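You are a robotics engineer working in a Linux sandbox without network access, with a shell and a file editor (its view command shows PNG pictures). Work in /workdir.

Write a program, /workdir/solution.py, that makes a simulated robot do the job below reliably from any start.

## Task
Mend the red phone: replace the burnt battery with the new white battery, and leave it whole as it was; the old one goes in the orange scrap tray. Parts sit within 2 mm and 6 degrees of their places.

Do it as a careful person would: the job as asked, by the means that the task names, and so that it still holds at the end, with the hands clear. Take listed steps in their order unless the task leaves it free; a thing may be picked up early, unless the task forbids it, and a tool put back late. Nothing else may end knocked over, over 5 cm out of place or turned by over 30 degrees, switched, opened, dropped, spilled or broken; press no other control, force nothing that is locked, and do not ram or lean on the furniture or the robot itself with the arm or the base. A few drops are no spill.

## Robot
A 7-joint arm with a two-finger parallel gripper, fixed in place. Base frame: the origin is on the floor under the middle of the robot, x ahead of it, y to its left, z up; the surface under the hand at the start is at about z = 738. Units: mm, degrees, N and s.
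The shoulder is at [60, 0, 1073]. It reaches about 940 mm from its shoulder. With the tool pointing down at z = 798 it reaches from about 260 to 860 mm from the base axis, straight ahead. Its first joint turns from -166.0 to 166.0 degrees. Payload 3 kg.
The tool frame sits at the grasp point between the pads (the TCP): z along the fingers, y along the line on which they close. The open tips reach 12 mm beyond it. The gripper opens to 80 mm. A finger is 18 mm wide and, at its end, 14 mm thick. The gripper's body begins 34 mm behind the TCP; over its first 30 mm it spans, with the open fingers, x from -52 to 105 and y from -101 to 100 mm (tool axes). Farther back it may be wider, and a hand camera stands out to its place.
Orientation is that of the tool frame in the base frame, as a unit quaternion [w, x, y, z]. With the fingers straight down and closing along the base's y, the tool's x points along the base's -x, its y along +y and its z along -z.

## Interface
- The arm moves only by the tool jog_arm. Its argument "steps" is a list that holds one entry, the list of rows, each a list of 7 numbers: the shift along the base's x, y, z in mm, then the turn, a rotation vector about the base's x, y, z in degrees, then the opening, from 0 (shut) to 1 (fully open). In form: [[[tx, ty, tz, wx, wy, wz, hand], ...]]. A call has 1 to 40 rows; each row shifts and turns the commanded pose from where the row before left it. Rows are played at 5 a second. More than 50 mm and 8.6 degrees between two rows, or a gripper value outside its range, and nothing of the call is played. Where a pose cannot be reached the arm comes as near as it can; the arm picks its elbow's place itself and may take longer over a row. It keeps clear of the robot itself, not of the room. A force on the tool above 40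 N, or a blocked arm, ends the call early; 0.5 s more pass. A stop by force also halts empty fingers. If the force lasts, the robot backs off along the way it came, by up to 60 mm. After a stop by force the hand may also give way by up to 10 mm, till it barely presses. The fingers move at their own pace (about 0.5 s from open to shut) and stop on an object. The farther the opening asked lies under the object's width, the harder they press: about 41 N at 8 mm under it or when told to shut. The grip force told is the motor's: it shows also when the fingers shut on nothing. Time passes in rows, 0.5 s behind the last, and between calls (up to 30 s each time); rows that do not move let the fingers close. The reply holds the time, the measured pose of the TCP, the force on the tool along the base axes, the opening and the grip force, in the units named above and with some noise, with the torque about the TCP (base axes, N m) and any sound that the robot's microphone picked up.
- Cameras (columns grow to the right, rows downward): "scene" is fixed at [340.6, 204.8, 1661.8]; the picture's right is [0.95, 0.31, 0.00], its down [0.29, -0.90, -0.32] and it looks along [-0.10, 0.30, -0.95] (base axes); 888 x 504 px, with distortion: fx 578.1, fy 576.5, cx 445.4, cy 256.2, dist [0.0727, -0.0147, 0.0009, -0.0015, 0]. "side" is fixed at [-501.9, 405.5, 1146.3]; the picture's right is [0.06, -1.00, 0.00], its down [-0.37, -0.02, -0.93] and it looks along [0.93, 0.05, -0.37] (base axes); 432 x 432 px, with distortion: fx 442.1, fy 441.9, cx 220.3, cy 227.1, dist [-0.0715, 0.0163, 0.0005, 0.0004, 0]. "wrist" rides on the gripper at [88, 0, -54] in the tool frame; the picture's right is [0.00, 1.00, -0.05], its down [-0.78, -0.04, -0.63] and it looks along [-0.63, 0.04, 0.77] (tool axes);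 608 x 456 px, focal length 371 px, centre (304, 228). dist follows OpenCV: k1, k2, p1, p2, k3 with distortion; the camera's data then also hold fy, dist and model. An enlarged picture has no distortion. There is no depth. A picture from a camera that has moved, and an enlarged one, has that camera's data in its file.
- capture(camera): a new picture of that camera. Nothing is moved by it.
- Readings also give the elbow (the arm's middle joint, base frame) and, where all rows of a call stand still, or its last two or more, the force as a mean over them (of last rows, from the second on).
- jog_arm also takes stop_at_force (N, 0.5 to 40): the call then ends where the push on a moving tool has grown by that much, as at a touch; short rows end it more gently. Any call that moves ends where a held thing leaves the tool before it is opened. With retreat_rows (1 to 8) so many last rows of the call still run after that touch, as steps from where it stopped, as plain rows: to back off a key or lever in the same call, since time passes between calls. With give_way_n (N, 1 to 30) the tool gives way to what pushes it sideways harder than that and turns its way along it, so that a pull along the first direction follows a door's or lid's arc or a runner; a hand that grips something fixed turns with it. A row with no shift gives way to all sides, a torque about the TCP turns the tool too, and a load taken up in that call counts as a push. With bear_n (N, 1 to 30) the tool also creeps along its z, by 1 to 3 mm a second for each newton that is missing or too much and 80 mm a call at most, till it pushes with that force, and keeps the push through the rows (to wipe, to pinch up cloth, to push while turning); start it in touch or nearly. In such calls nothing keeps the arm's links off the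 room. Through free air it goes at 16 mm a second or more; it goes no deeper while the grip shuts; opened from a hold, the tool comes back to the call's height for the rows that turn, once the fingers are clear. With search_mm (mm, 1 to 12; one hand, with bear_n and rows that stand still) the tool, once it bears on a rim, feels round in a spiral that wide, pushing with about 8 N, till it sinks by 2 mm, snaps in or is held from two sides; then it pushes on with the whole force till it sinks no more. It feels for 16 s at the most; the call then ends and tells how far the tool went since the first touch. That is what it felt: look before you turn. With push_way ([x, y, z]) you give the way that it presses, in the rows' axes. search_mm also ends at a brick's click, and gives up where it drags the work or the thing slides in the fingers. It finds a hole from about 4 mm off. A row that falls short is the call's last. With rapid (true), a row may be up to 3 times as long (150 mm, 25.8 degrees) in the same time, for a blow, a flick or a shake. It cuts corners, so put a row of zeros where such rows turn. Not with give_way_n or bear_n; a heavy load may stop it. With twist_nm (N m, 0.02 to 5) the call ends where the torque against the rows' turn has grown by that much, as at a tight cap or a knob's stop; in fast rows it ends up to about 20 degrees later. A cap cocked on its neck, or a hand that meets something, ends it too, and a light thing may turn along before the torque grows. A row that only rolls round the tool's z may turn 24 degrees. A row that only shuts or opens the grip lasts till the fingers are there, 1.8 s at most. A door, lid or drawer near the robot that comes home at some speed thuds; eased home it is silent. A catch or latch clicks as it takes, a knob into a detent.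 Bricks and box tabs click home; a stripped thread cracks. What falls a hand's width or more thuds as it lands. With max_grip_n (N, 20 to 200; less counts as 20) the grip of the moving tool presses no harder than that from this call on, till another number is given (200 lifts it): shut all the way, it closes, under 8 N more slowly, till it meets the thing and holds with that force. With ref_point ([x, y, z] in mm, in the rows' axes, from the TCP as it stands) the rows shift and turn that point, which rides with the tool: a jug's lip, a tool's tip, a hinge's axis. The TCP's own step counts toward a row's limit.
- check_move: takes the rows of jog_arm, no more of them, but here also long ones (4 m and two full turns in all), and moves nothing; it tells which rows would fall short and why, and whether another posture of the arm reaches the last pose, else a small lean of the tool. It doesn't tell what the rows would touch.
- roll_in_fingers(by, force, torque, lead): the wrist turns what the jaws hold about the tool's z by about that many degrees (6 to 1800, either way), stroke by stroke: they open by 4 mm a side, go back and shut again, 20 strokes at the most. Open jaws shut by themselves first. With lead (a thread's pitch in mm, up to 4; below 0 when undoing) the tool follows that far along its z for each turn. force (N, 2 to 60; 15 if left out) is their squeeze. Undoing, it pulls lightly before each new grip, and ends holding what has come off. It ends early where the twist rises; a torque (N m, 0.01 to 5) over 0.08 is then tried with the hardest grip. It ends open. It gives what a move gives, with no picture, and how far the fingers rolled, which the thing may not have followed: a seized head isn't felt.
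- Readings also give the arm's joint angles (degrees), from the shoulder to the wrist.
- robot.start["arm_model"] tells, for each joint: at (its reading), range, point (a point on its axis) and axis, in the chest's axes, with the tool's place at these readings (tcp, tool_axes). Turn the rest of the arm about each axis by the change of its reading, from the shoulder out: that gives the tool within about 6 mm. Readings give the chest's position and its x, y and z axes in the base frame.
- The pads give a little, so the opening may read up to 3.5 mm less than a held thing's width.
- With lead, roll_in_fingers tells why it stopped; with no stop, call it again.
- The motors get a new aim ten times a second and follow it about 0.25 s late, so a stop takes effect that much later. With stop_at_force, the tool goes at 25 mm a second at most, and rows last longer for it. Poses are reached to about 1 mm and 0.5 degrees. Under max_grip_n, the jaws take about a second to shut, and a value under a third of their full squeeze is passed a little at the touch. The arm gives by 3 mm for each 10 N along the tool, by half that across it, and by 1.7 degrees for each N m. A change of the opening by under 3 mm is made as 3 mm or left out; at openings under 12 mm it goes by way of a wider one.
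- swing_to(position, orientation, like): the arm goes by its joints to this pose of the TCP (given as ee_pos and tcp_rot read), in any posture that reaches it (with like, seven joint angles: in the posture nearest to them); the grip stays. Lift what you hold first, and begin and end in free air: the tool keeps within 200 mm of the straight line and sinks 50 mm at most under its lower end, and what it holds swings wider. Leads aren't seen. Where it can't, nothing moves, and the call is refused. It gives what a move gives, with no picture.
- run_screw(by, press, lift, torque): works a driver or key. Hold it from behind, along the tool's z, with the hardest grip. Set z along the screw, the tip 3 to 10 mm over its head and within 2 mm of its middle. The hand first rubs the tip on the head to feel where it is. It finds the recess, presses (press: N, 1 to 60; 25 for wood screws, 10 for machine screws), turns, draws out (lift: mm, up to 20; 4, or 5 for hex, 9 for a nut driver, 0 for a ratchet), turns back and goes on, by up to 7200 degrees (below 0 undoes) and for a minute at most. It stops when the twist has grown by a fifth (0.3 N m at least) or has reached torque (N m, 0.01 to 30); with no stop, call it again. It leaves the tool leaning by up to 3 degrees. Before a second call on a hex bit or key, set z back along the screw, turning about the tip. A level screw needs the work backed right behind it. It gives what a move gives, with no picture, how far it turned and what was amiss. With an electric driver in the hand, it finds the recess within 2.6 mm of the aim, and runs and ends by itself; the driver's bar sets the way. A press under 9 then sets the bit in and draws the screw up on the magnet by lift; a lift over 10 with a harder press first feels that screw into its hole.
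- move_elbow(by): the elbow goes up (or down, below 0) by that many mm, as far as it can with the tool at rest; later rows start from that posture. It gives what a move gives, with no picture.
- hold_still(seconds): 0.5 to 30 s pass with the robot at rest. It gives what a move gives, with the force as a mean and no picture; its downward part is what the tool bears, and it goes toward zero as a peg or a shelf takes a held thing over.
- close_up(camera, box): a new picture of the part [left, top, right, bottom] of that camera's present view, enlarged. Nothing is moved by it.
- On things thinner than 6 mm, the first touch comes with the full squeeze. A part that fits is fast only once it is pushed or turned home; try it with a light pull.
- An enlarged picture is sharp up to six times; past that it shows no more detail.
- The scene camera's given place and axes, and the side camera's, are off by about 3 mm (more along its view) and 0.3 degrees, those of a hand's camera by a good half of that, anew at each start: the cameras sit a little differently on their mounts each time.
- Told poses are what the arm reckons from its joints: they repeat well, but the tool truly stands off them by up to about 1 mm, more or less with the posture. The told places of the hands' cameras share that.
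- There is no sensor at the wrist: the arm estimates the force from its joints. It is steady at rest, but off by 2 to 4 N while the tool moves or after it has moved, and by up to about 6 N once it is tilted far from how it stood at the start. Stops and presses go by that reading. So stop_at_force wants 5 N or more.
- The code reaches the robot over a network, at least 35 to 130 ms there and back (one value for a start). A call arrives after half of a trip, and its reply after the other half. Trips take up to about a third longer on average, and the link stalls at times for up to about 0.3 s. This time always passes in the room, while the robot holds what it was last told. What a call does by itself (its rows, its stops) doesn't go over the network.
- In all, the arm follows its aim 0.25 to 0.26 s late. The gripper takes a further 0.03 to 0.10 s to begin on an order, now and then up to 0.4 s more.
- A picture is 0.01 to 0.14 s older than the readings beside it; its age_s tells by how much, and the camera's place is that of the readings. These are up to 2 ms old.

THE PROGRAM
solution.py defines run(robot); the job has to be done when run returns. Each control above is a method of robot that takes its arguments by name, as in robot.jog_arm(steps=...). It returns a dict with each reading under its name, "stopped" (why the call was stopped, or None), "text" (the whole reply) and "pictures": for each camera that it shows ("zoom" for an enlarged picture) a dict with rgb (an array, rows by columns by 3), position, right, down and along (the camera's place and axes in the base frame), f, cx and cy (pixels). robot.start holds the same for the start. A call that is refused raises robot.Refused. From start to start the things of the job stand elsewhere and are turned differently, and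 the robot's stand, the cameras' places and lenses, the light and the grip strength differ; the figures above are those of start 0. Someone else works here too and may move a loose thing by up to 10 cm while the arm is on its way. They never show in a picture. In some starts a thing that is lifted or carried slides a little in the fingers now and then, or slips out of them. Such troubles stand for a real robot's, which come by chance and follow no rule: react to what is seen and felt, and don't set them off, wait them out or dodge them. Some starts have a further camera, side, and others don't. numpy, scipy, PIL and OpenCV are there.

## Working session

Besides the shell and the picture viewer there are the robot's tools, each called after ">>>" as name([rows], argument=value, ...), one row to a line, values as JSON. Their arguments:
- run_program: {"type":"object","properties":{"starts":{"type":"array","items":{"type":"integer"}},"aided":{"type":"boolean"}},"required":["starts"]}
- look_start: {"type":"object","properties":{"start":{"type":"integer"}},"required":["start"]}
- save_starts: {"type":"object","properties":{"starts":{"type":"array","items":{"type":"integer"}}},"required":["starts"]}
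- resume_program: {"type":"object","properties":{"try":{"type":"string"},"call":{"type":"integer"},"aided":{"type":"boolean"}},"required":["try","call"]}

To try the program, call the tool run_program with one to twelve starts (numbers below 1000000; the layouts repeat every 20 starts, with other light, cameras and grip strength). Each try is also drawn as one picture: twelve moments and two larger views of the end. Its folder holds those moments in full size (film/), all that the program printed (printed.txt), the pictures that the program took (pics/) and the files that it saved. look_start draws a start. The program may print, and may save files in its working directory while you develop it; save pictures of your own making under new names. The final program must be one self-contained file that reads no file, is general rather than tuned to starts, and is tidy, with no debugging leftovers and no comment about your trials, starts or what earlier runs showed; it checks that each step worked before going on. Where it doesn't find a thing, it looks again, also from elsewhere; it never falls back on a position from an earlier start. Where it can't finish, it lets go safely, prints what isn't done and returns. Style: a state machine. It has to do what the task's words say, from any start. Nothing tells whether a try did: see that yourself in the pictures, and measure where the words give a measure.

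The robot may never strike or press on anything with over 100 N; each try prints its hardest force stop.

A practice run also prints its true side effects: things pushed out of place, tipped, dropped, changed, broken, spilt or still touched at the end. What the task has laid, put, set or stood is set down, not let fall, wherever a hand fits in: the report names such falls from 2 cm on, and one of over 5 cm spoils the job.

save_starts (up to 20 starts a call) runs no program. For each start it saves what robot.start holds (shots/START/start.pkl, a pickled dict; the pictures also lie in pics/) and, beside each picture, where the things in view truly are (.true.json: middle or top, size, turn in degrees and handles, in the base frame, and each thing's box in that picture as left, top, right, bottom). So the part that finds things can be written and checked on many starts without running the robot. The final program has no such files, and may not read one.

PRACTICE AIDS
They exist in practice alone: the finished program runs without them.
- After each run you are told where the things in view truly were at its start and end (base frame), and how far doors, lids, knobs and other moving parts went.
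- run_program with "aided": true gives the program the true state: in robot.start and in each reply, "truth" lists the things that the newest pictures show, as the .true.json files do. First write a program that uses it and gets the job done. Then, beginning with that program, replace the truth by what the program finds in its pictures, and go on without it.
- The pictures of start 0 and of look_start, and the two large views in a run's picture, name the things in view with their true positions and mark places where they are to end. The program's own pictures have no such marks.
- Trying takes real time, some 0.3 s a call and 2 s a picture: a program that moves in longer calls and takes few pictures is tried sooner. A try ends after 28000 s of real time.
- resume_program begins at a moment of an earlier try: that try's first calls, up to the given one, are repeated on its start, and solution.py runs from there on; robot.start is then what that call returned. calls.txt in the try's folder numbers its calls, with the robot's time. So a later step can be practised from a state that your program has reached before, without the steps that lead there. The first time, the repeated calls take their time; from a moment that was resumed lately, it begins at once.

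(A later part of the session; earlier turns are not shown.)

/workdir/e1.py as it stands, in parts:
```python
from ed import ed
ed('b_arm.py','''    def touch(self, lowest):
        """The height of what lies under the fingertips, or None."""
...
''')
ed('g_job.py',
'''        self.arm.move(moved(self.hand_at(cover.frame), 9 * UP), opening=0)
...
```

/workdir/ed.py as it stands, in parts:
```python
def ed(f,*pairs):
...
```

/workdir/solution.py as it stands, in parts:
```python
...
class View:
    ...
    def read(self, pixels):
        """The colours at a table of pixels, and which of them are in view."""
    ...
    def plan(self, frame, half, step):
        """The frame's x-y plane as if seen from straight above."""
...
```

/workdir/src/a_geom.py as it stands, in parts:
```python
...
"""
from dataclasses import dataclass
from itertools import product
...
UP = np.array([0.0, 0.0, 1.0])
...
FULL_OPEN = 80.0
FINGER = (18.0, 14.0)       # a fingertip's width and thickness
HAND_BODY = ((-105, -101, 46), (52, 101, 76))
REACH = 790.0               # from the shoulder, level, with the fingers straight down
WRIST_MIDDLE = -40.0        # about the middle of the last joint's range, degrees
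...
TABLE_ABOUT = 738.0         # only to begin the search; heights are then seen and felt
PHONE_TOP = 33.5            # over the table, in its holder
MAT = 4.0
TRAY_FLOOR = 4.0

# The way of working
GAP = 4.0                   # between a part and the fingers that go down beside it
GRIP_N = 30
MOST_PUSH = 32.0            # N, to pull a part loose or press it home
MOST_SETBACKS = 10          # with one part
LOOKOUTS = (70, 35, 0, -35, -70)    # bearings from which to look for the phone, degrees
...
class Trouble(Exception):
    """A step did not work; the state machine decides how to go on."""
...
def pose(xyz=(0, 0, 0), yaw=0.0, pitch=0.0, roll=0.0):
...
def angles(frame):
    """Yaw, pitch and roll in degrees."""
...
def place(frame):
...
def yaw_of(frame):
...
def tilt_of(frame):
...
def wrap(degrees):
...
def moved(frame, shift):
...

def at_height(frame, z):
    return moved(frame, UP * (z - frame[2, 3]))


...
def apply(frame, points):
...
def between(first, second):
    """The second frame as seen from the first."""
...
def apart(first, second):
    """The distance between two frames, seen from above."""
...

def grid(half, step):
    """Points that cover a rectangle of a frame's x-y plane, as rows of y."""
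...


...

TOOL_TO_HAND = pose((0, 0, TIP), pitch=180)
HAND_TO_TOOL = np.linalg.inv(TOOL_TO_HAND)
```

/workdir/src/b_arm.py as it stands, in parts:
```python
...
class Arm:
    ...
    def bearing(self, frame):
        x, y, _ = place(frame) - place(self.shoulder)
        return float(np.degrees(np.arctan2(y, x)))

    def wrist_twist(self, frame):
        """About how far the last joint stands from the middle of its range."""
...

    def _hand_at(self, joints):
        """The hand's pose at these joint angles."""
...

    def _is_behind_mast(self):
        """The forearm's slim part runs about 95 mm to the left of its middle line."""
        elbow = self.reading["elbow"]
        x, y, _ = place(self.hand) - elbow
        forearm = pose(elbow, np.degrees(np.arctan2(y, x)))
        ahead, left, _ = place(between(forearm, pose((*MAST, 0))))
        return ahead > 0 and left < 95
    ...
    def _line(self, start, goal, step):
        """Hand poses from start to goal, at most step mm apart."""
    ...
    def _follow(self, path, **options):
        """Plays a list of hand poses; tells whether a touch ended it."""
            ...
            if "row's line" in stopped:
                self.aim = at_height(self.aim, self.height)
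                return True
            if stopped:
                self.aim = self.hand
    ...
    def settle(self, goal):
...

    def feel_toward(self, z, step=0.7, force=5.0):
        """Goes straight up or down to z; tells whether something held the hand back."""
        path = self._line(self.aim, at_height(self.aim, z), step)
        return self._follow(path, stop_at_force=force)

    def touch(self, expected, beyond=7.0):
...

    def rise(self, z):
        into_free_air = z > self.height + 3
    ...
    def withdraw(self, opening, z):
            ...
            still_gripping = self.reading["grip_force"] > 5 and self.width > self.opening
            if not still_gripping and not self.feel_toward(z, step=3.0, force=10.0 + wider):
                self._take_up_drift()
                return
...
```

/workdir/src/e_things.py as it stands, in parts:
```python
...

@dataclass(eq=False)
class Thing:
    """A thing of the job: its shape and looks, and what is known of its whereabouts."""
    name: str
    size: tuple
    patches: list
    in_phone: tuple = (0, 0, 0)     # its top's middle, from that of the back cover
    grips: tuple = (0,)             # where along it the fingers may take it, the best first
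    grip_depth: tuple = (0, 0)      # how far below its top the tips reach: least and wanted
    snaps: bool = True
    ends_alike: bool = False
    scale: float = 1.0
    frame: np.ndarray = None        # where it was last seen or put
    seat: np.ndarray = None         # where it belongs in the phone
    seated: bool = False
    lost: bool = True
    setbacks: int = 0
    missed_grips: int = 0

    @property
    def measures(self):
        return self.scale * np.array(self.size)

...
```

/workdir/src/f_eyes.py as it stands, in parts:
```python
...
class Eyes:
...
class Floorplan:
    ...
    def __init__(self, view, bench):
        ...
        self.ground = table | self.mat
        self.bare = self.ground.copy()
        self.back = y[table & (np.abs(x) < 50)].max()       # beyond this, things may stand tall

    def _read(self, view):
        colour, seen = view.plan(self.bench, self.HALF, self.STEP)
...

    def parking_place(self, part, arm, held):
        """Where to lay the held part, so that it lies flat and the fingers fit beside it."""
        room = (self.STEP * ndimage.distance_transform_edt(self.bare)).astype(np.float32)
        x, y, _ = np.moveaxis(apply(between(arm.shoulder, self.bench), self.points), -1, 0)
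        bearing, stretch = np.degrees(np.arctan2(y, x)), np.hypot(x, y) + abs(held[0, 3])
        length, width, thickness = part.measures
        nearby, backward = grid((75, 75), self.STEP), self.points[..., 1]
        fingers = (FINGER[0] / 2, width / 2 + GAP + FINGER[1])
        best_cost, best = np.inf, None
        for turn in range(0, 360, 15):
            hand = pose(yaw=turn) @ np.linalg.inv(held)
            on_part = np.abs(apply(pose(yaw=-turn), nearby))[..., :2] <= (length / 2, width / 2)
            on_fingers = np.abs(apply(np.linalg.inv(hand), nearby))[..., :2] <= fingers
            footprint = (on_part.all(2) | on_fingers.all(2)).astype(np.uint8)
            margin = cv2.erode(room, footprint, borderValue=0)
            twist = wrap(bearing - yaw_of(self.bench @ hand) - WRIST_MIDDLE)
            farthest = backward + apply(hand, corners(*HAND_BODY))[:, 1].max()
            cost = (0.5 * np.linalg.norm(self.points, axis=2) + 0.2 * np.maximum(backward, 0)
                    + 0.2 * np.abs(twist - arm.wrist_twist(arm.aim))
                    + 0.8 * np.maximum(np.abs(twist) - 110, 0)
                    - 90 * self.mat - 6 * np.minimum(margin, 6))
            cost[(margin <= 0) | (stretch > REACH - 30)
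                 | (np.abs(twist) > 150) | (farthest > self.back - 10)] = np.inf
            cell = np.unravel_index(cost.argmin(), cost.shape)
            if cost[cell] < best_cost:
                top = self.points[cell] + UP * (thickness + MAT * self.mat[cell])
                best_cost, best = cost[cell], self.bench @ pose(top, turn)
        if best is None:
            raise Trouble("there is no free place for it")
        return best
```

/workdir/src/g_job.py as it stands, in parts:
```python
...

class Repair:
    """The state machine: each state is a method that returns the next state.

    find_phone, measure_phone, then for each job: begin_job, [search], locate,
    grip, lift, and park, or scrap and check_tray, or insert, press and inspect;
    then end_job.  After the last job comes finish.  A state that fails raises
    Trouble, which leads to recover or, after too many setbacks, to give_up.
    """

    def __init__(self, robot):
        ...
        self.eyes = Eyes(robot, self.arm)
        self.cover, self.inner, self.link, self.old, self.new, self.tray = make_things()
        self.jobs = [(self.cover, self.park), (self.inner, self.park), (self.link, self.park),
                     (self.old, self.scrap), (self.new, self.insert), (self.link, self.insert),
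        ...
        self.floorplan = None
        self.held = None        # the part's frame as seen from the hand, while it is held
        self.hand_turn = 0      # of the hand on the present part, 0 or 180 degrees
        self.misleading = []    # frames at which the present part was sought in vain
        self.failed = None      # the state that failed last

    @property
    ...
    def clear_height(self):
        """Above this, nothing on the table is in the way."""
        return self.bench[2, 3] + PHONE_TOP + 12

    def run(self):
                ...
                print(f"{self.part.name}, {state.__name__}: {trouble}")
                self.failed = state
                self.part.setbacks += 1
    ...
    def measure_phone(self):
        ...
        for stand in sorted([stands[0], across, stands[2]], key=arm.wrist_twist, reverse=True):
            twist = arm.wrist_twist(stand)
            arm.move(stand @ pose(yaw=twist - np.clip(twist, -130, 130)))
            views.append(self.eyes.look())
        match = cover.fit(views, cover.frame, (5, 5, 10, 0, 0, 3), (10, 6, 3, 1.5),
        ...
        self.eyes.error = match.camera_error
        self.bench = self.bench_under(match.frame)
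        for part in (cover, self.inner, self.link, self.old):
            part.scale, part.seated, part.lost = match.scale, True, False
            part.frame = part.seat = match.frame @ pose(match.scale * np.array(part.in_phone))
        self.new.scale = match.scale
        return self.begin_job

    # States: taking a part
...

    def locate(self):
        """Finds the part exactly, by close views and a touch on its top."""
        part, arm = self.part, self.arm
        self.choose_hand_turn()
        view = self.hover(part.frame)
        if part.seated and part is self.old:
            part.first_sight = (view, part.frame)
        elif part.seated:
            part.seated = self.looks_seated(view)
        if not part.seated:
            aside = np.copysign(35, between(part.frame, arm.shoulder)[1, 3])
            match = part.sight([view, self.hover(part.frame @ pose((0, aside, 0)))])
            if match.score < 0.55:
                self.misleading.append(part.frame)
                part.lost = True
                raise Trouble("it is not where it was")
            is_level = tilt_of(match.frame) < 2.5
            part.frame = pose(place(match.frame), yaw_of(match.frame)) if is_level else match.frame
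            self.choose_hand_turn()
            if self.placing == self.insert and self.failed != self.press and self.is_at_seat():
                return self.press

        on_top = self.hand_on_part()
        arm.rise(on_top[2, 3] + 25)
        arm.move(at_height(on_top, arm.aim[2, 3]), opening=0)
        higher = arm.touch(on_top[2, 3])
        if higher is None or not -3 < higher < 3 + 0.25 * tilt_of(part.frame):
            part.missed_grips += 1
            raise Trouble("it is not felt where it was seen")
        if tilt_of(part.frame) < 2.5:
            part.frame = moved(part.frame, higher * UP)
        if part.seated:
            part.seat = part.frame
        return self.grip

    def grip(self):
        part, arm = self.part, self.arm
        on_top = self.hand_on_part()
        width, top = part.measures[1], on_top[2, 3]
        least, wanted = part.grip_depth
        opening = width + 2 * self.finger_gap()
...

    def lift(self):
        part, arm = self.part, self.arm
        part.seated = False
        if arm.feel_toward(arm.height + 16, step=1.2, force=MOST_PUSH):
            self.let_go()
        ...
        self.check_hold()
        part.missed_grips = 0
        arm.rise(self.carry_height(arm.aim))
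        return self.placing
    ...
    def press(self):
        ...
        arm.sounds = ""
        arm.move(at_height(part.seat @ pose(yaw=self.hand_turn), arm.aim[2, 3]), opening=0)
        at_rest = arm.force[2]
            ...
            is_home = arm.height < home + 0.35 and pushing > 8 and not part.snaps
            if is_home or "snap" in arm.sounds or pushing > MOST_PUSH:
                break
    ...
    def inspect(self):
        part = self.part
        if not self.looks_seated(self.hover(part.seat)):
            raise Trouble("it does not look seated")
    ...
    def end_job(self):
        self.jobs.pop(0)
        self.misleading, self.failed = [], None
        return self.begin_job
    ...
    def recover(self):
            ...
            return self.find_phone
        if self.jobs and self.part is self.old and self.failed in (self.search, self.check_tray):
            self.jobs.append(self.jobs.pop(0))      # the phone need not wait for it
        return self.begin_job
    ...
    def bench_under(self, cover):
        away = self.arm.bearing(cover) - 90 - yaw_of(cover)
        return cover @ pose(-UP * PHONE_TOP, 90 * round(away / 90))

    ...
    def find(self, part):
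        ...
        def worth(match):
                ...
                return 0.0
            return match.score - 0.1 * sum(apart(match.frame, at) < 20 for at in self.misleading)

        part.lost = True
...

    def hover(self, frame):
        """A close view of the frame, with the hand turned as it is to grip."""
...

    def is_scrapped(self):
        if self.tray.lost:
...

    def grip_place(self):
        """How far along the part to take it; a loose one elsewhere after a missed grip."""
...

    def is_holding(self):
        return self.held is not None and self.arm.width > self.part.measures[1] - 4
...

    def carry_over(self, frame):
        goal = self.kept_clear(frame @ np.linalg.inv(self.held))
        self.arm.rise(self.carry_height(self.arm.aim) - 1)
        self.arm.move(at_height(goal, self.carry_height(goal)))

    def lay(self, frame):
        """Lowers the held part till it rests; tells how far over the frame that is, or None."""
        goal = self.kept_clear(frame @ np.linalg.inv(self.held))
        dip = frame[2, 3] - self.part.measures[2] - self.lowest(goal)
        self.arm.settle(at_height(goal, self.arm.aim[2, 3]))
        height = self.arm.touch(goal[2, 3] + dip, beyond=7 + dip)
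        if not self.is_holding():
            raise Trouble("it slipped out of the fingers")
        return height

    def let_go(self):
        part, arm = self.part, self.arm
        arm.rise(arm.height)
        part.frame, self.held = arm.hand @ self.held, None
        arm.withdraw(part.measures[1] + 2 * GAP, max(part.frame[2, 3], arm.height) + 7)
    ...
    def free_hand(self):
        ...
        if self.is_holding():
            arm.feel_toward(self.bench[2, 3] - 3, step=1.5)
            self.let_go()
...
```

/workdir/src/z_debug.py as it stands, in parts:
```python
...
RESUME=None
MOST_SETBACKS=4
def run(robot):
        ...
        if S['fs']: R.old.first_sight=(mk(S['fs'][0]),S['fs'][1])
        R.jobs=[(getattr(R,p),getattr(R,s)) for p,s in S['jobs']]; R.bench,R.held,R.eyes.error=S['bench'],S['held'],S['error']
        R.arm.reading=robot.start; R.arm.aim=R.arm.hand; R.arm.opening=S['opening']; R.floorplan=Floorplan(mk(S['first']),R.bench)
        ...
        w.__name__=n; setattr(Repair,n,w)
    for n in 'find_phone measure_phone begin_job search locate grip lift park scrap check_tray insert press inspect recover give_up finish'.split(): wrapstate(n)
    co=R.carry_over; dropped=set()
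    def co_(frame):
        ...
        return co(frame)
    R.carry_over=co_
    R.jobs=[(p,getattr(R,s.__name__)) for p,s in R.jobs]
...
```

```bash
cd /workdir && rm -rf src_v2 && cp -r src src_v2 && cat > /tmp/a.py <<'E'
from ed import ed
ed('a_geom.py','''HAND_BODY = ((-105, -101, 46), (52, 101, 76))
''','''HAND_BODY = ((-105, -101, 46), (52, 101, 46))       # corners of its underside
HAND_RADIUS = 110.0
''','''PHONE_TOP = 33.5            # over the table, in its holder
MAT = 4.0
TRAY_FLOOR = 4.0
''','''PHONE_TOP = 34.5            # over the table, in its holder
HOLDER = (((89, 47), 11), ((89, 17), 23), ((61, 28), 25))   # half sizes and heights of its steps
MAT = 4.0
CLUTTER = 10.0              # the height taken for whatever else is not bare ground
TRAY_FLOOR = 4.0
''','''MOST_PUSH = 32.0            # N, to pull a part loose or press it home
MOST_SETBACKS = 10 ''','''DRAG_N = 8
MOST_PULL_N = 32
MOST_PUSH_N = 28
MOST_SETBACKS = 14 ''','''def at_height(frame, z):''','''def level(frame):
    return pose(place(frame), yaw_of(frame))


def at_height(frame, z):''','''def grid(half, step):''','''def heading(first, second):
    """The yaw of the way from one frame to another."""
    x, y, _ = place(second) - place(first)
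    return float(np.degrees(np.arctan2(y, x)))


def grid(half, step):''','''TOOL_TO_HAND =''','''def filling(low, high, step):
    """Points all through a box, its corners among them."""
    return np.array(list(product(*(np.linspace(a, b, int(np.ceil((b - a) / step)) + 1)
                                   for a, b in zip(low, high)))))


TOOL_TO_HAND =''')
ed('b_arm.py','''        x, y, _ = place(frame) - place(self.shoulder)
        return float(np.degrees(np.arctan2(y, x)))
''','''        return heading(self.shoulder, frame)
''','''        elbow = self.reading["elbow"]
        x, y, _ = place(self.hand) - elbow
        forearm = pose(elbow, np.degrees(np.arctan2(y, x)))
''','''        elbow = pose(self.reading["elbow"])
        forearm = elbow @ pose(yaw=heading(elbow, self.hand))
''','''                self.aim = at_height(self.aim, self.height)
                return True
''','''                way, gone = place(end) - place(self.aim), place(self.hand) - place(self.aim)
                self.aim = moved(self.aim, way * (gone @ way) / max(way @ way, 1e-6))
                return True
''','''    def feel_toward(self, z, step=0.7, force=5.0):
        """Goes straight up or down to z; tells whether something held the hand back."""
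        path = self._line(self.aim, at_height(self.aim, z), step)
        return self._follow(path, stop_at_force=force)
''','''    def feel_toward(self, goal, step=0.7, force=5.0):
        """Goes slowly to the goal; tells whether something held the hand back."""
        return self._follow(self._line(self.aim, goal, step), stop_at_force=force)
''','''    def rise(self, z):''','''    def rub(self, shift):
        """Shifts the fingertips while they bear lightly on what is under them."""
        path = self._line(self.aim, moved(self.aim, shift), 2.0)
        self._follow([self.aim] * 3 + path + path[-1:] * 2, bear_n=DRAG_N)
        self.aim = at_height(self.aim, self.height)

    def rise(self, z):''','''            if not still_gripping and not self.feel_toward(z, step=3.0, force=10.0 + wider):
''','''            if not (still_gripping or self.feel_toward(at_height(self.aim, z), 3.0, 10.0 + wider)):
''')
ed('e_things.py','''    missed_grips: int = 0
''','')
s=open('src/f_eyes.py').read()
s=s[:s.index('    def parking_place')]+'''    def parking_place(self, part, arm, held):
        """Where to lay the held part, so that it lies flat and the fingers fit beside it."""
        room = (self.STEP * ndimage.distance_transform_edt(self.bare)).astype(np.float32)
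        x, y, _ = np.moveaxis(apply(between(arm.shoulder, self.bench), self.points), -1, 0)
        bearing, stretch = np.degrees(np.arctan2(y, x)), np.hypot(x, y) + abs(held[0, 3])
        x, y, _ = np.moveaxis(self.points, -1, 0)
        barred = (stretch > REACH - 30) | (y + abs(held[0, 3]) + HAND_RADIUS > self.back)
        length, width, thickness = part.measures
        nearby, fingers = grid((75, 75), self.STEP), (FINGER[0] / 2, width / 2 + GAP + FINGER[1])
        best_cost, best = np.inf, None
        for turn in range(0, 360, 15):
            hand = pose(yaw=turn) @ np.linalg.inv(held)
            on_part = np.abs(apply(pose(yaw=-turn), nearby))[..., :2] <= (length / 2, width / 2)
            on_fingers = np.abs(apply(np.linalg.inv(hand), nearby))[..., :2] <= fingers
            footprint = (on_part.all(2) | on_fingers.all(2)).astype(np.uint8)
            margin = cv2.erode(room, footprint, borderValue=0)
            twist = wrap(bearing - yaw_of(self.bench @ hand) - WRIST_MIDDLE)
            askew = np.abs(wrap(2 * (turn - np.degrees(np.arctan2(y, x))))) / 2
            cost = (0.5 * np.hypot(x, y) + 0.2 * np.maximum(y, 0) + 0.3 * askew
                    + 0.2 * np.abs(twist - arm.wrist_twist(arm.aim))
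                    + 0.8 * np.maximum(np.abs(twist) - 110, 0)
                    - 90 * self.mat - 6 * np.minimum(margin, 6))
            cost[barred | (margin <= 0) | (np.abs(twist) > 150)] = np.inf
            cell = np.unravel_index(cost.argmin(), cost.shape)
            if cost[cell] < best_cost:
                top = self.points[cell] + UP * (thickness + MAT * self.mat[cell])
                best_cost, best = cost[cell], self.bench @ pose(top, turn)
        if best is None:
            raise Trouble("there is no free place for it")
        return best


class Relief:
    """How high things stand: the floor plan's levels, and blocks given by top and half size."""
    BODY = filling(*HAND_BODY, 8)

    def __init__(self, floorplan, blocks):
        self.plan = floorplan
        self.heights = floorplan.bench[2, 3] + floorplan.levels
        for top, half in blocks:
            points = apply(between(level(top), floorplan.bench), floorplan.points)
            inside = (np.abs(points[..., :2]) <= half).all(2)
            self.heights[inside] = np.maximum(self.heights[inside], top[2, 3])

    def under(self, points):
        cells = (apply(np.linalg.inv(self.plan.bench), points)[..., :2] + self.plan.HALF)
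        cells = np.moveaxis(cells[..., ::-1], -1, 0) / self.plan.STEP
        return ndimage.map_coordinates(self.heights, cells, order=0, mode="nearest")

    def room_under(self, points):
        return float((points[:, 2] - self.under(points)).min())

    def kept_clear(self, hand, margin=8.0):
        """The hand's pose, leaning no more than leaves its body clear of everything."""
        yaw, pitch, roll = angles(hand)
        for share in np.linspace(1, 0, 11):
            result = pose(place(hand), yaw, share * pitch, share * roll)
            if self.room_under(apply(result, self.BODY)) > margin:
                break
        return result

    def way_out(self, part):
        """The shift that draws a part to free ground, downhill and against no step."""
        length, width, thickness = part.measures
        sole = apply(part.frame, filling((-length / 2, -width / 2, -thickness),
                                         (length / 2, width / 2, -thickness), 3))
        needed = np.array([length / 2 + 4, width / 2 + 2 * GAP + FINGER[1], 0])
        around = apply(level(part.frame), filling(-needed, needed, 3))
        start = np.maximum(sole[:, 2], self.under(sole))

        def cost(shift):
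            passed = self.under(sole + np.linspace(0, 1, 9)[:, None, None] * shift).max(0)
            there = self.under(around + shift) - self.plan.bench[2, 3]
            distance = np.linalg.norm(shift)
            return (5 * np.maximum(passed - start - 1, 0).mean()
                    + there.std() + np.maximum(there - MAT, 0).mean()
                    + 0.03 * self.plan.overhang(moved(level(part.frame), shift))
                    + 0.025 * distance - 4 * (part.frame[:3, 2] @ shift) / distance)

        return min((apply(pose(yaw=way), (distance, 0, 0))
                    for way in range(0, 360, 15) for distance in range(20, 70, 8)), key=cost)
'''
open('src/f_eyes.py','w').write(s)
ed('f_eyes.py','''        self.bare = self.ground.copy()
''','''        self.bare = self.ground.copy()
        with_lines = self.ground | ndimage.binary_closing(self.ground, iterations=4)
        self.levels = np.select([table, with_lines], [0.0, MAT], CLUTTER)
''')
s=open('src/g_job.py').read()
def rep(a,b,new):
    global s
    i=s.index(a); j=s.index(b,i); s=s[:i]+new+s[j:]
rep('    def locate(self):','    def lift(self):','''    def locate(self):
        """Finds the part exactly by close views, and chooses how to take it."""
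        part = self.part
        self.choose_grip()
        if part.seated:
            view = self.hover(part.frame, self.chosen.turn)
            if part is self.old:
                part.first_sight = (view, part.frame)
            if part is self.old or self.looks_seated(view):
                return self.feel_seat
            part.seated = False

        turn = self.chosen.turn + 90 * len(self.attempts.sought_at)
        first = self.hover(part.frame, turn)
        aside = np.copysign(35, between(self.arm.hand, self.arm.shoulder)[1, 3])
        second = self.hover(moved(part.frame, aside * self.arm.hand[:3, 1]), turn)
        match = part.sight([first, second])
        if match.score < 0.55:
            self.attempts.sought_at.append(part.frame)
            part.lost = True
            raise Trouble("it is not where it was")
        part.frame = level(match.frame) if tilt_of(match.frame) < 2.5 else match.frame
        self.choose_grip()
        if self.placing == self.insert and self.attempts.failed != self.press and self.is_at_seat():
            return self.press
        return self.drag if self.wants_dragging() else self.grip

    def feel_seat(self):
        """Notes by a touch how high the seated part's top is."""
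        part, arm, on_top = self.part, self.arm, self.chosen.hand
        arm.move(at_height(on_top, arm.aim[2, 3]), opening=0)
        higher = arm.touch(on_top[2, 3])
        if higher is None or abs(higher) > 3:
            raise Trouble("it is not felt where it was seen")
        part.frame = part.seat = moved(part.frame, higher * UP)
        self.chosen.hand = moved(on_top, higher * UP)
        arm.rise(arm.height + 4)
        return self.grip

    def drag(self):
        """Draws the part to where the fingers can get round it, with the tips on its top."""
        part, arm = self.part, self.arm
        part.setbacks += 1
        self.attempts.gripped_at, self.attempts.dragged_from = [], part.frame
        shift = self.relief.way_out(part)
        hand = level(part.frame) @ pose(yaw=self.chosen.turn)
        jutting = max(FINGER[1] + 2 - part.measures[1] / 2, 0)
        hand = hand @ pose((0, np.copysign(jutting, shift @ hand[:3, 1]), 0))
        arm.move(at_height(hand, arm.aim[2, 3]), opening=0)
        if arm.touch(hand[2, 3] + 0.4 * tilt_of(part.frame), beyond=40) is None:
            raise Trouble("it is not felt where it was seen")
        arm.rub(shift)
        part.frame = at_height(moved(level(part.frame), shift), arm.height)
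        arm.rise(self.clear_height + 10)
        return self.locate

    def grip(self):
        part, arm, chosen = self.part, self.arm, self.chosen
        least, wanted = part.grip_depth
        self.attempts.gripped_at.append(chosen.hand)
        self.attempts.dragged_from = None
        above = 4 + chosen.slant
        start = chosen.hand @ pose(UP * above)
        arm.opening = chosen.opening
        if not part.seated:
            arm.move(at_height(start, arm.aim[2, 3]))
            if arm.feel_toward(start, step=3.5, force=8):
                raise Trouble("the hand met something")
        arm.settle(start)
        arm.feel_toward(arm.aim @ pose(-UP * (above + wanted + chosen.slant)))
        if -between(chosen.hand, arm.hand)[2, 3] < least:
            raise Trouble("a finger landed on something")
        arm.set_fingers(0, GRIP_N + 5 * min(part.setbacks, 3))
        if not -3 < arm.width - part.measures[1] < 1 + 0.3 * chosen.slant:
            raise Trouble(f"the fingers shut to {arm.width:.1f} mm")
        self.held = between(arm.hand, part.frame)
        return self.lift

''')
rep('    def hover(self, frame):','    def is_scrapped','''    def hover(self, frame, turn):
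        """A close view of the frame, with the hand turned on it so far as the wrist allows."""
        above = at_height(level(frame), max(frame[2, 3] + 40, self.clear_height)) @ pose(yaw=turn)
        self.arm.rise(self.clear_height)
        self.arm.move(self.arm.eased(above), opening=FULL_OPEN)
        return self.eyes.look()

''')
rep('    def grip_place(self):','    def is_holding','''    def map_relief(self):
        """Maps what stands around the present part."""
        phone, scale = at_height(self.cover.seat, self.bench[2, 3]), self.cover.scale
        blocks = [(moved(phone, UP * scale * height), scale * np.array(half))
                  for half, height in HOLDER]
        blocks += [(thing.frame, thing.measures[:2] / 2)
                   for thing in self.things if thing is not self.part and not thing.lost]
        self.relief = Relief(self.floorplan, blocks)

    def rated_grip(self, along, turn, gap, lean):
        part, arm = self.part, self.arm
        _, width, thickness = part.measures
        deep_enough = min(part.grip_depth[1], 0.75 * thickness)
        on_part = pose((part.scale * along, 0, 0), turn)
        square = part.frame @ on_part
        hand = pose(place(square), *(angles(square) * (1, lean, lean)))
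        hand = self.relief.kept_clear(hand, margin=8 + thickness)
        slant = abs(between(hand, square)[2, 1]) * width / 2
        tip = filling((-FINGER[0] / 2, width / 2 + 1, 0),
                      (FINGER[0] / 2, width / 2 + gap + FINGER[1], 0), 3)
        depth = self.relief.room_under(apply(hand, np.vstack([tip, -tip]))) - slant

        twist = max(abs(arm.wrist_twist(frame @ on_part)) for frame in (part.frame, part.seat))
        is_out_of_view = along * np.cos(np.radians(turn)) < 0
        cost = (twist + 5 * max(twist - 150, 0) + 160 * is_out_of_view
                + 2 * self.floorplan.overhang(hand) + 3 * tilt_of(between(hand, square))
                + 3 * abs(abs(along) - part.grips[0]) + 20 * (GAP - gap)
                + 400 * max(1 - depth / deep_enough, 0)
                + 250 * sum(apart(hand, at) < 8 for at in self.attempts.gripped_at))
        return Grip(hand, turn, width + 2 * gap, slant, depth, cost)

    def choose_grip(self):
        part = self.part
        self.map_relief()
        places, gaps = (part.grips[:1], [GAP]) if part.seated else (part.grips, [GAP, 1.5])
        if part is self.link and self.is_at_seat():
            gaps = [0.8]        # the fingers then land on the socket's rim, and don't grip it
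        self.chosen = min((self.rated_grip(*way) for way in product(places, (0, 180), gaps, (1, 0.5))),
                          key=lambda grip: grip.cost)

    def wants_dragging(self):
        part, attempts = self.part, self.attempts
        is_stuck = attempts.dragged_from is not None and apart(attempts.dragged_from, part.frame) < 4
        if is_stuck or part.setbacks >= MOST_SETBACKS:
            return False
        middle = np.abs(between(self.cover.seat, part.frame)[:2, 3])
        if (middle < self.cover.measures[:2] / 2).all():        # it lies on the phone
            return len(attempts.gripped_at) >= 3
        return self.chosen.depth < part.grip_depth[0] or bool(attempts.gripped_at)

''')
rep('    def carry_over(self, frame):','    def lay(self','''    def carry_over(self, frame):
        """Long parts go end first, so that they can't roll over an edge if they fall."""
        arm, (length, width, _) = self.arm, self.part.measures
        now, to_hand = arm.hand @ self.held, np.linalg.inv(self.held)

        def winding(stops):
            twists = [arm.wrist_twist(stop @ to_hand) for stop in (now, *stops)]
            return np.abs(np.diff(twists)).sum() + 10 * np.maximum(np.abs(twists) - 140, 0).sum()

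        stops = [frame]
        if length > 2 * width and apart(now, frame) > 30:
            stops = min(([pose(place(end), heading(now, frame) + turn) for end in (now, frame)]
                         + stops for turn in (0, 180)), key=winding)
        for stop in stops:
            goal = self.relief.kept_clear(at_height(stop, frame[2, 3]) @ to_hand)
            arm.rise(max(self.carry_height(arm.aim), self.carry_height(goal)) - 2)
            arm.move(at_height(goal, self.carry_height(goal)))

''')
open('src/g_job.py','w').write(s)
ed('g_job.py','''class Repair:
''','''@dataclass
class Grip:
    """A way to take a part."""
    hand: np.ndarray    # with the tips level with the part's top
    turn: int           # of the hand on the part, 0 or 180 degrees
    opening: float
    slant: float        # how far the part's edges then lie over and under the tips
    depth: float        # how far the tips should get down beside the lower edge
    cost: float


@dataclass
class Attempts:
    """What has been tried in the present job."""
    sought_at: list = field(default_factory=list)       # frames at which the part was not
    gripped_at: list = field(default_factory=list)      # hand poses of missed grips
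    dragged_from: np.ndarray = None
    failed: object = None                               # the state that failed last


class Repair:
''','''    grip, lift, and park, or scrap and check_tray, or insert, press and inspect;
    then end_job.  After the last job comes finish.  A state that fails raises
    Trouble, which leads to recover or, after too many setbacks, to give_up.
''','''    [feel_seat or drag], grip, lift, and park, or scrap and check_tray, or insert,
    press and inspect; then end_job.  After the last job comes finish.  A state that
    fails raises Trouble, which leads to recover or, after many setbacks, to give_up.
''','''        self.cover, self.inner, self.link, self.old, self.new, self.tray = make_things()
''','''        self.things = make_things()
        self.cover, self.inner, self.link, self.old, self.new, self.tray = self.things
''','''        self.held = None        # the part's frame as seen from the hand, while it is held
        self.hand_turn = 0      # of the hand on the present part, 0 or 180 degrees
        self.misleading = []    # frames at which the present part was sought in vain
        self.failed = None      # the state that failed last
''','''        self.relief = None
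        self.chosen = None      # the grip for the present part
        self.held = None        # the part's frame as seen from the hand, while it is held
        self.attempts = Attempts()
''','PHONE_TOP + 12','self.cover.scale * PHONE_TOP + 12','self.failed = state','self.attempts.failed = state',
'''            twist = arm.wrist_twist(stand)
            arm.move(stand @ pose(yaw=twist - np.clip(twist, -130, 130)))
''','''            arm.move(arm.eased(stand))
''','''        self.bench = self.bench_under(match.frame)
''','','''        self.new.scale = match.scale
''','''        self.new.scale = match.scale
        self.bench = self.bench_under(match.frame)
''','arm.feel_toward(arm.height + 16, step=1.2, force=MOST_PUSH)','arm.feel_toward(at_height(arm.aim, arm.height + 16), step=1.2, force=MOST_PULL_N)',
'        part.missed_grips = 0\n','        self.attempts = Attempts()\n','pose(yaw=self.hand_turn)','pose(yaw=self.chosen.turn)','> MOST_PUSH:','> MOST_PUSH_N:',
'self.hover(part.seat)','self.hover(part.seat, self.chosen.turn)','self.misleading, self.failed = [], None','self.attempts = Attempts()',
'''        if self.jobs and self.part is self.old and self.failed in (self.search, self.check_tray):
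''','''        is_unseen = self.attempts.failed in (self.search, self.check_tray)
        if self.jobs and self.part is self.old and is_unseen:
''','pose(-UP * PHONE_TOP, 90','pose(-UP * self.cover.scale * PHONE_TOP, 90',
'''            return match.score - 0.1 * sum(apart(match.frame, at) < 20 for at in self.misleading)
''','''            in_vain = sum(apart(match.frame, at) < 20 for at in self.attempts.sought_at)
            return match.score - 0.1 * in_vain
''','goal = self.kept_clear(frame @','goal = self.relief.kept_clear(frame @','arm.feel_toward(self.bench[2, 3] - 3, step=1.5)','arm.feel_toward(at_height(arm.aim, self.bench[2, 3] - 3), step=1.5)')
ed('b_arm.py','''    def _hand_at(self''','''    def eased(self, frame):
        """The hand's pose, turned back so far that the wrist is well within its range."""
        twist = self.wrist_twist(frame)
        return frame @ pose(yaw=twist - np.clip(twist, -130, 130))

    def _hand_at(self''')
ed('a_geom.py','import dataclass','import dataclass, field')
s=open('src/z_debug.py').read()
rep('    co=R.carry_over','    R.carry_over=co_','''    co=R.carry_over; dropped=set(); mv=R.arm.move
    def co_(frame):
        key=(R.part.name,len([1 for p,s in R.jobs if s!=R.park]))
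        if key not in dropped:
            dropped.add(key)
            if rng.random()<DROPS:
                goals=[R.arm.aim]; rs=R.arm.rise; R.arm.move=goals.append; R.arm.rise=lambda z:0; co(frame); R.arm.move=mv; R.arm.rise=rs
                line=[(k,g) for k in range(len(goals)-1) for g in R.arm._line(goals[k],goals[k+1],5)]
                f=rng.random(); L('DROP',R.part.name,round(f,2)); k,g=line[int(f*len(line))]
                for e in goals[1:k+1]+[g]: mv(e)
                R.arm.set_fingers(R.arm.width+8); R.arm.rise(R.arm.height+15); R.arm.set_fingers(0); raise Trouble('TEST DROP')
        return co(frame)
    logged(Relief,'way_out',lambda s,r:str(R.cover.seat[:3,:3].T@r))
    logged(Repair,'wants_dragging',lambda s,r:'%s %s open %.1f slant %.1f depth %.1f cost %.0f'%(r,rel(s.chosen.hand),s.chosen.opening,s.chosen.slant,s.chosen.depth,s.chosen.cost))
''')
s=s.replace('locate grip','locate feel_seat drag grip').replace('MOST_SETBACKS=4','MOST_SETBACKS=8').replace("R.bench,R.held,R.eyes.error=S['bench']","R.bench,R.held,R.eyes.error=R.bench_under(R.cover.seat)")
open('src/z_debug.py','w').write(s)
E
python3 -c "exec(open('/tmp/a.py').read())"
cat > res.sh <<'E'
#!/bin/bash
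# res.sh 036_start118 123 -> builds solution.py for resume_program
cd /workdir; cat src/*.py | sed "s#^RESUME=None#RESUME='/workdir/runs/$1/state$2.pkl'#" > solution.py; python3 -m py_compile solution.py
E
cat > sh.sh <<'E'
#!/bin/bash
# sh.sh RUNDIR : short log (states, pictures, sights)
grep -v "^   [0-9]* [0-9.]*  \[\|spot\|fit \|begin_job\|recover\|^[a-z ]*, [a-z_]*: " /workdir/runs/$1/log.txt | tr -s ' ' | sed 's/ 0\. 0\. \?\]/]/; s/ [0-9.]*s$//' | cut -c1-130
E
chmod +x res.sh sh.sh; ./res.sh 036_start118 123; awk 'length>100{print FILENAME": "FNR}' src/[a-y]*.py
```

```text
src/g_job.py: 477
src/g_job.py: 482
```

>>> resume_program(try="036_start118", call=123, aided=true)

```text
start 118: the program ran to its end; ended at 302 s after 37 calls; force stops 0; side effects: none; picture: runs/037_start118/film.png
truly, at the start (base frame, mm): white battery middle [218.0, 646.0, 752.0], turned 110.0 degrees; red back cover middle [397.0, 521.0, 768.0], turned -49.0 degrees; scrap top [543.0, 388.0, 743.0], turned -51.0 degrees
truly, at the end (base frame, mm): white battery middle [218.0, 646.0, 752.0], turned 110.0 degrees; orange ribbon link middle [399.0, 519.0, 769.0], turned -49.0 degrees; black inner cover middle [245.0, 483.0, 743.0], turned -49.0 degrees; red back cover middle [422.0, 341.0, 744.0], turned -64.0 degrees; burnt battery middle [399.0, 519.0, 767.0], turned -49.0 degrees; scrap top [543.0, 388.0, 743.0], turned -51.0 degrees; green parts mat middle [257.0, 699.0, 744.0], turned -39.0 degrees; orange scrap tray middle [543.0, 388.0, 753.0], turned -51.0 degrees; red buzzer motor middle [47.0, 745.0, 752.0], turned -40.0 degrees; camera module middle [103.0, 787.0, 753.0], turned -40.0 degrees; gold aerial block middle [167.0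, 828.0, 751.0], turned -40.0 degrees; blue parts mat middle [94.0, 841.0, 744.0], turned -40.0 degrees; white headphone jack middle [-12.0, 794.0, 752.0], turned -40.0 degrees; square shield can middle [120.0, 867.0, 751.0], turned -40.0 degrees; narrow blue board middle [200.0, 896.0, 751.0], turned -40.0 degrees; orange flex link middle [31.0, 846.0, 751.0], turned -40.0 degrees
left 0
```

```bash
cd /workdir && wc -l src/*.py && ./sh.sh 037_start118 | head -80
```

```text
  153 src/a_geom.py
  214 src/b_arm.py
   61 src/c_view.py
   69 src/d_fit.py
  192 src/e_things.py
  155 src/f_eyes.py
  574 src/g_job.py
  104 src/z_debug.py
 1522 total
search black inner cover
 3 PIC 0 T[ 3.6 -74.8 -28.9][-0.3] tilt 0 
locate black inner cover
 5 PIC 1 T[ 3.6 -74.8 -28.9][-0.3] tilt 0 
 7 PIC 2 T[ 3.6 -74.8 -28.9][-0.3] tilt 0 
 sight cover 0.81 [ 4.5 -73.7 -27.1][-0. -0.3 0.9] s 1.037
 wants_dragging True [ 4.5 -73.7 -27.1][180.] open 57.4 slant 0.0 depth -2.7 cost 621
drag black inner cover
 way_out [-16. -32.3 0. ]
locate black inner cover
 14 PIC 3 T[ -11.6 -102.7 -28.9][-0.3] tilt 0 
 16 PIC 4 T[ -11.6 -102.7 -28.9][-0.3] tilt 0 
 sight cover 0.86 [ -11.3 -101.9 -27.2][-0.1 -0. 0.1] s 1.037
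 wants_dragging False [ -11.3 -101.9 -27.2][179.9] open 57.4 slant 0.0 depth 8.6 cost 34
grip black inner cover
lift black inner cover
 25 PIC 5 T[ -12.3 -102. -13.9][-0.3] tilt 0 
 check_hold [-0.6 0. 7.4][179.9 -0.2 -0.1] True
park black inner cover
 30 PIC 6 T[ -73. -139.2 18.1][-0.3] tilt 0 
 check_hold [-0.7 -0.2 7.5][-179.9 -0.4 0.1] True
 lay black inner cover 1.2
RESUMED JOB DONE
```

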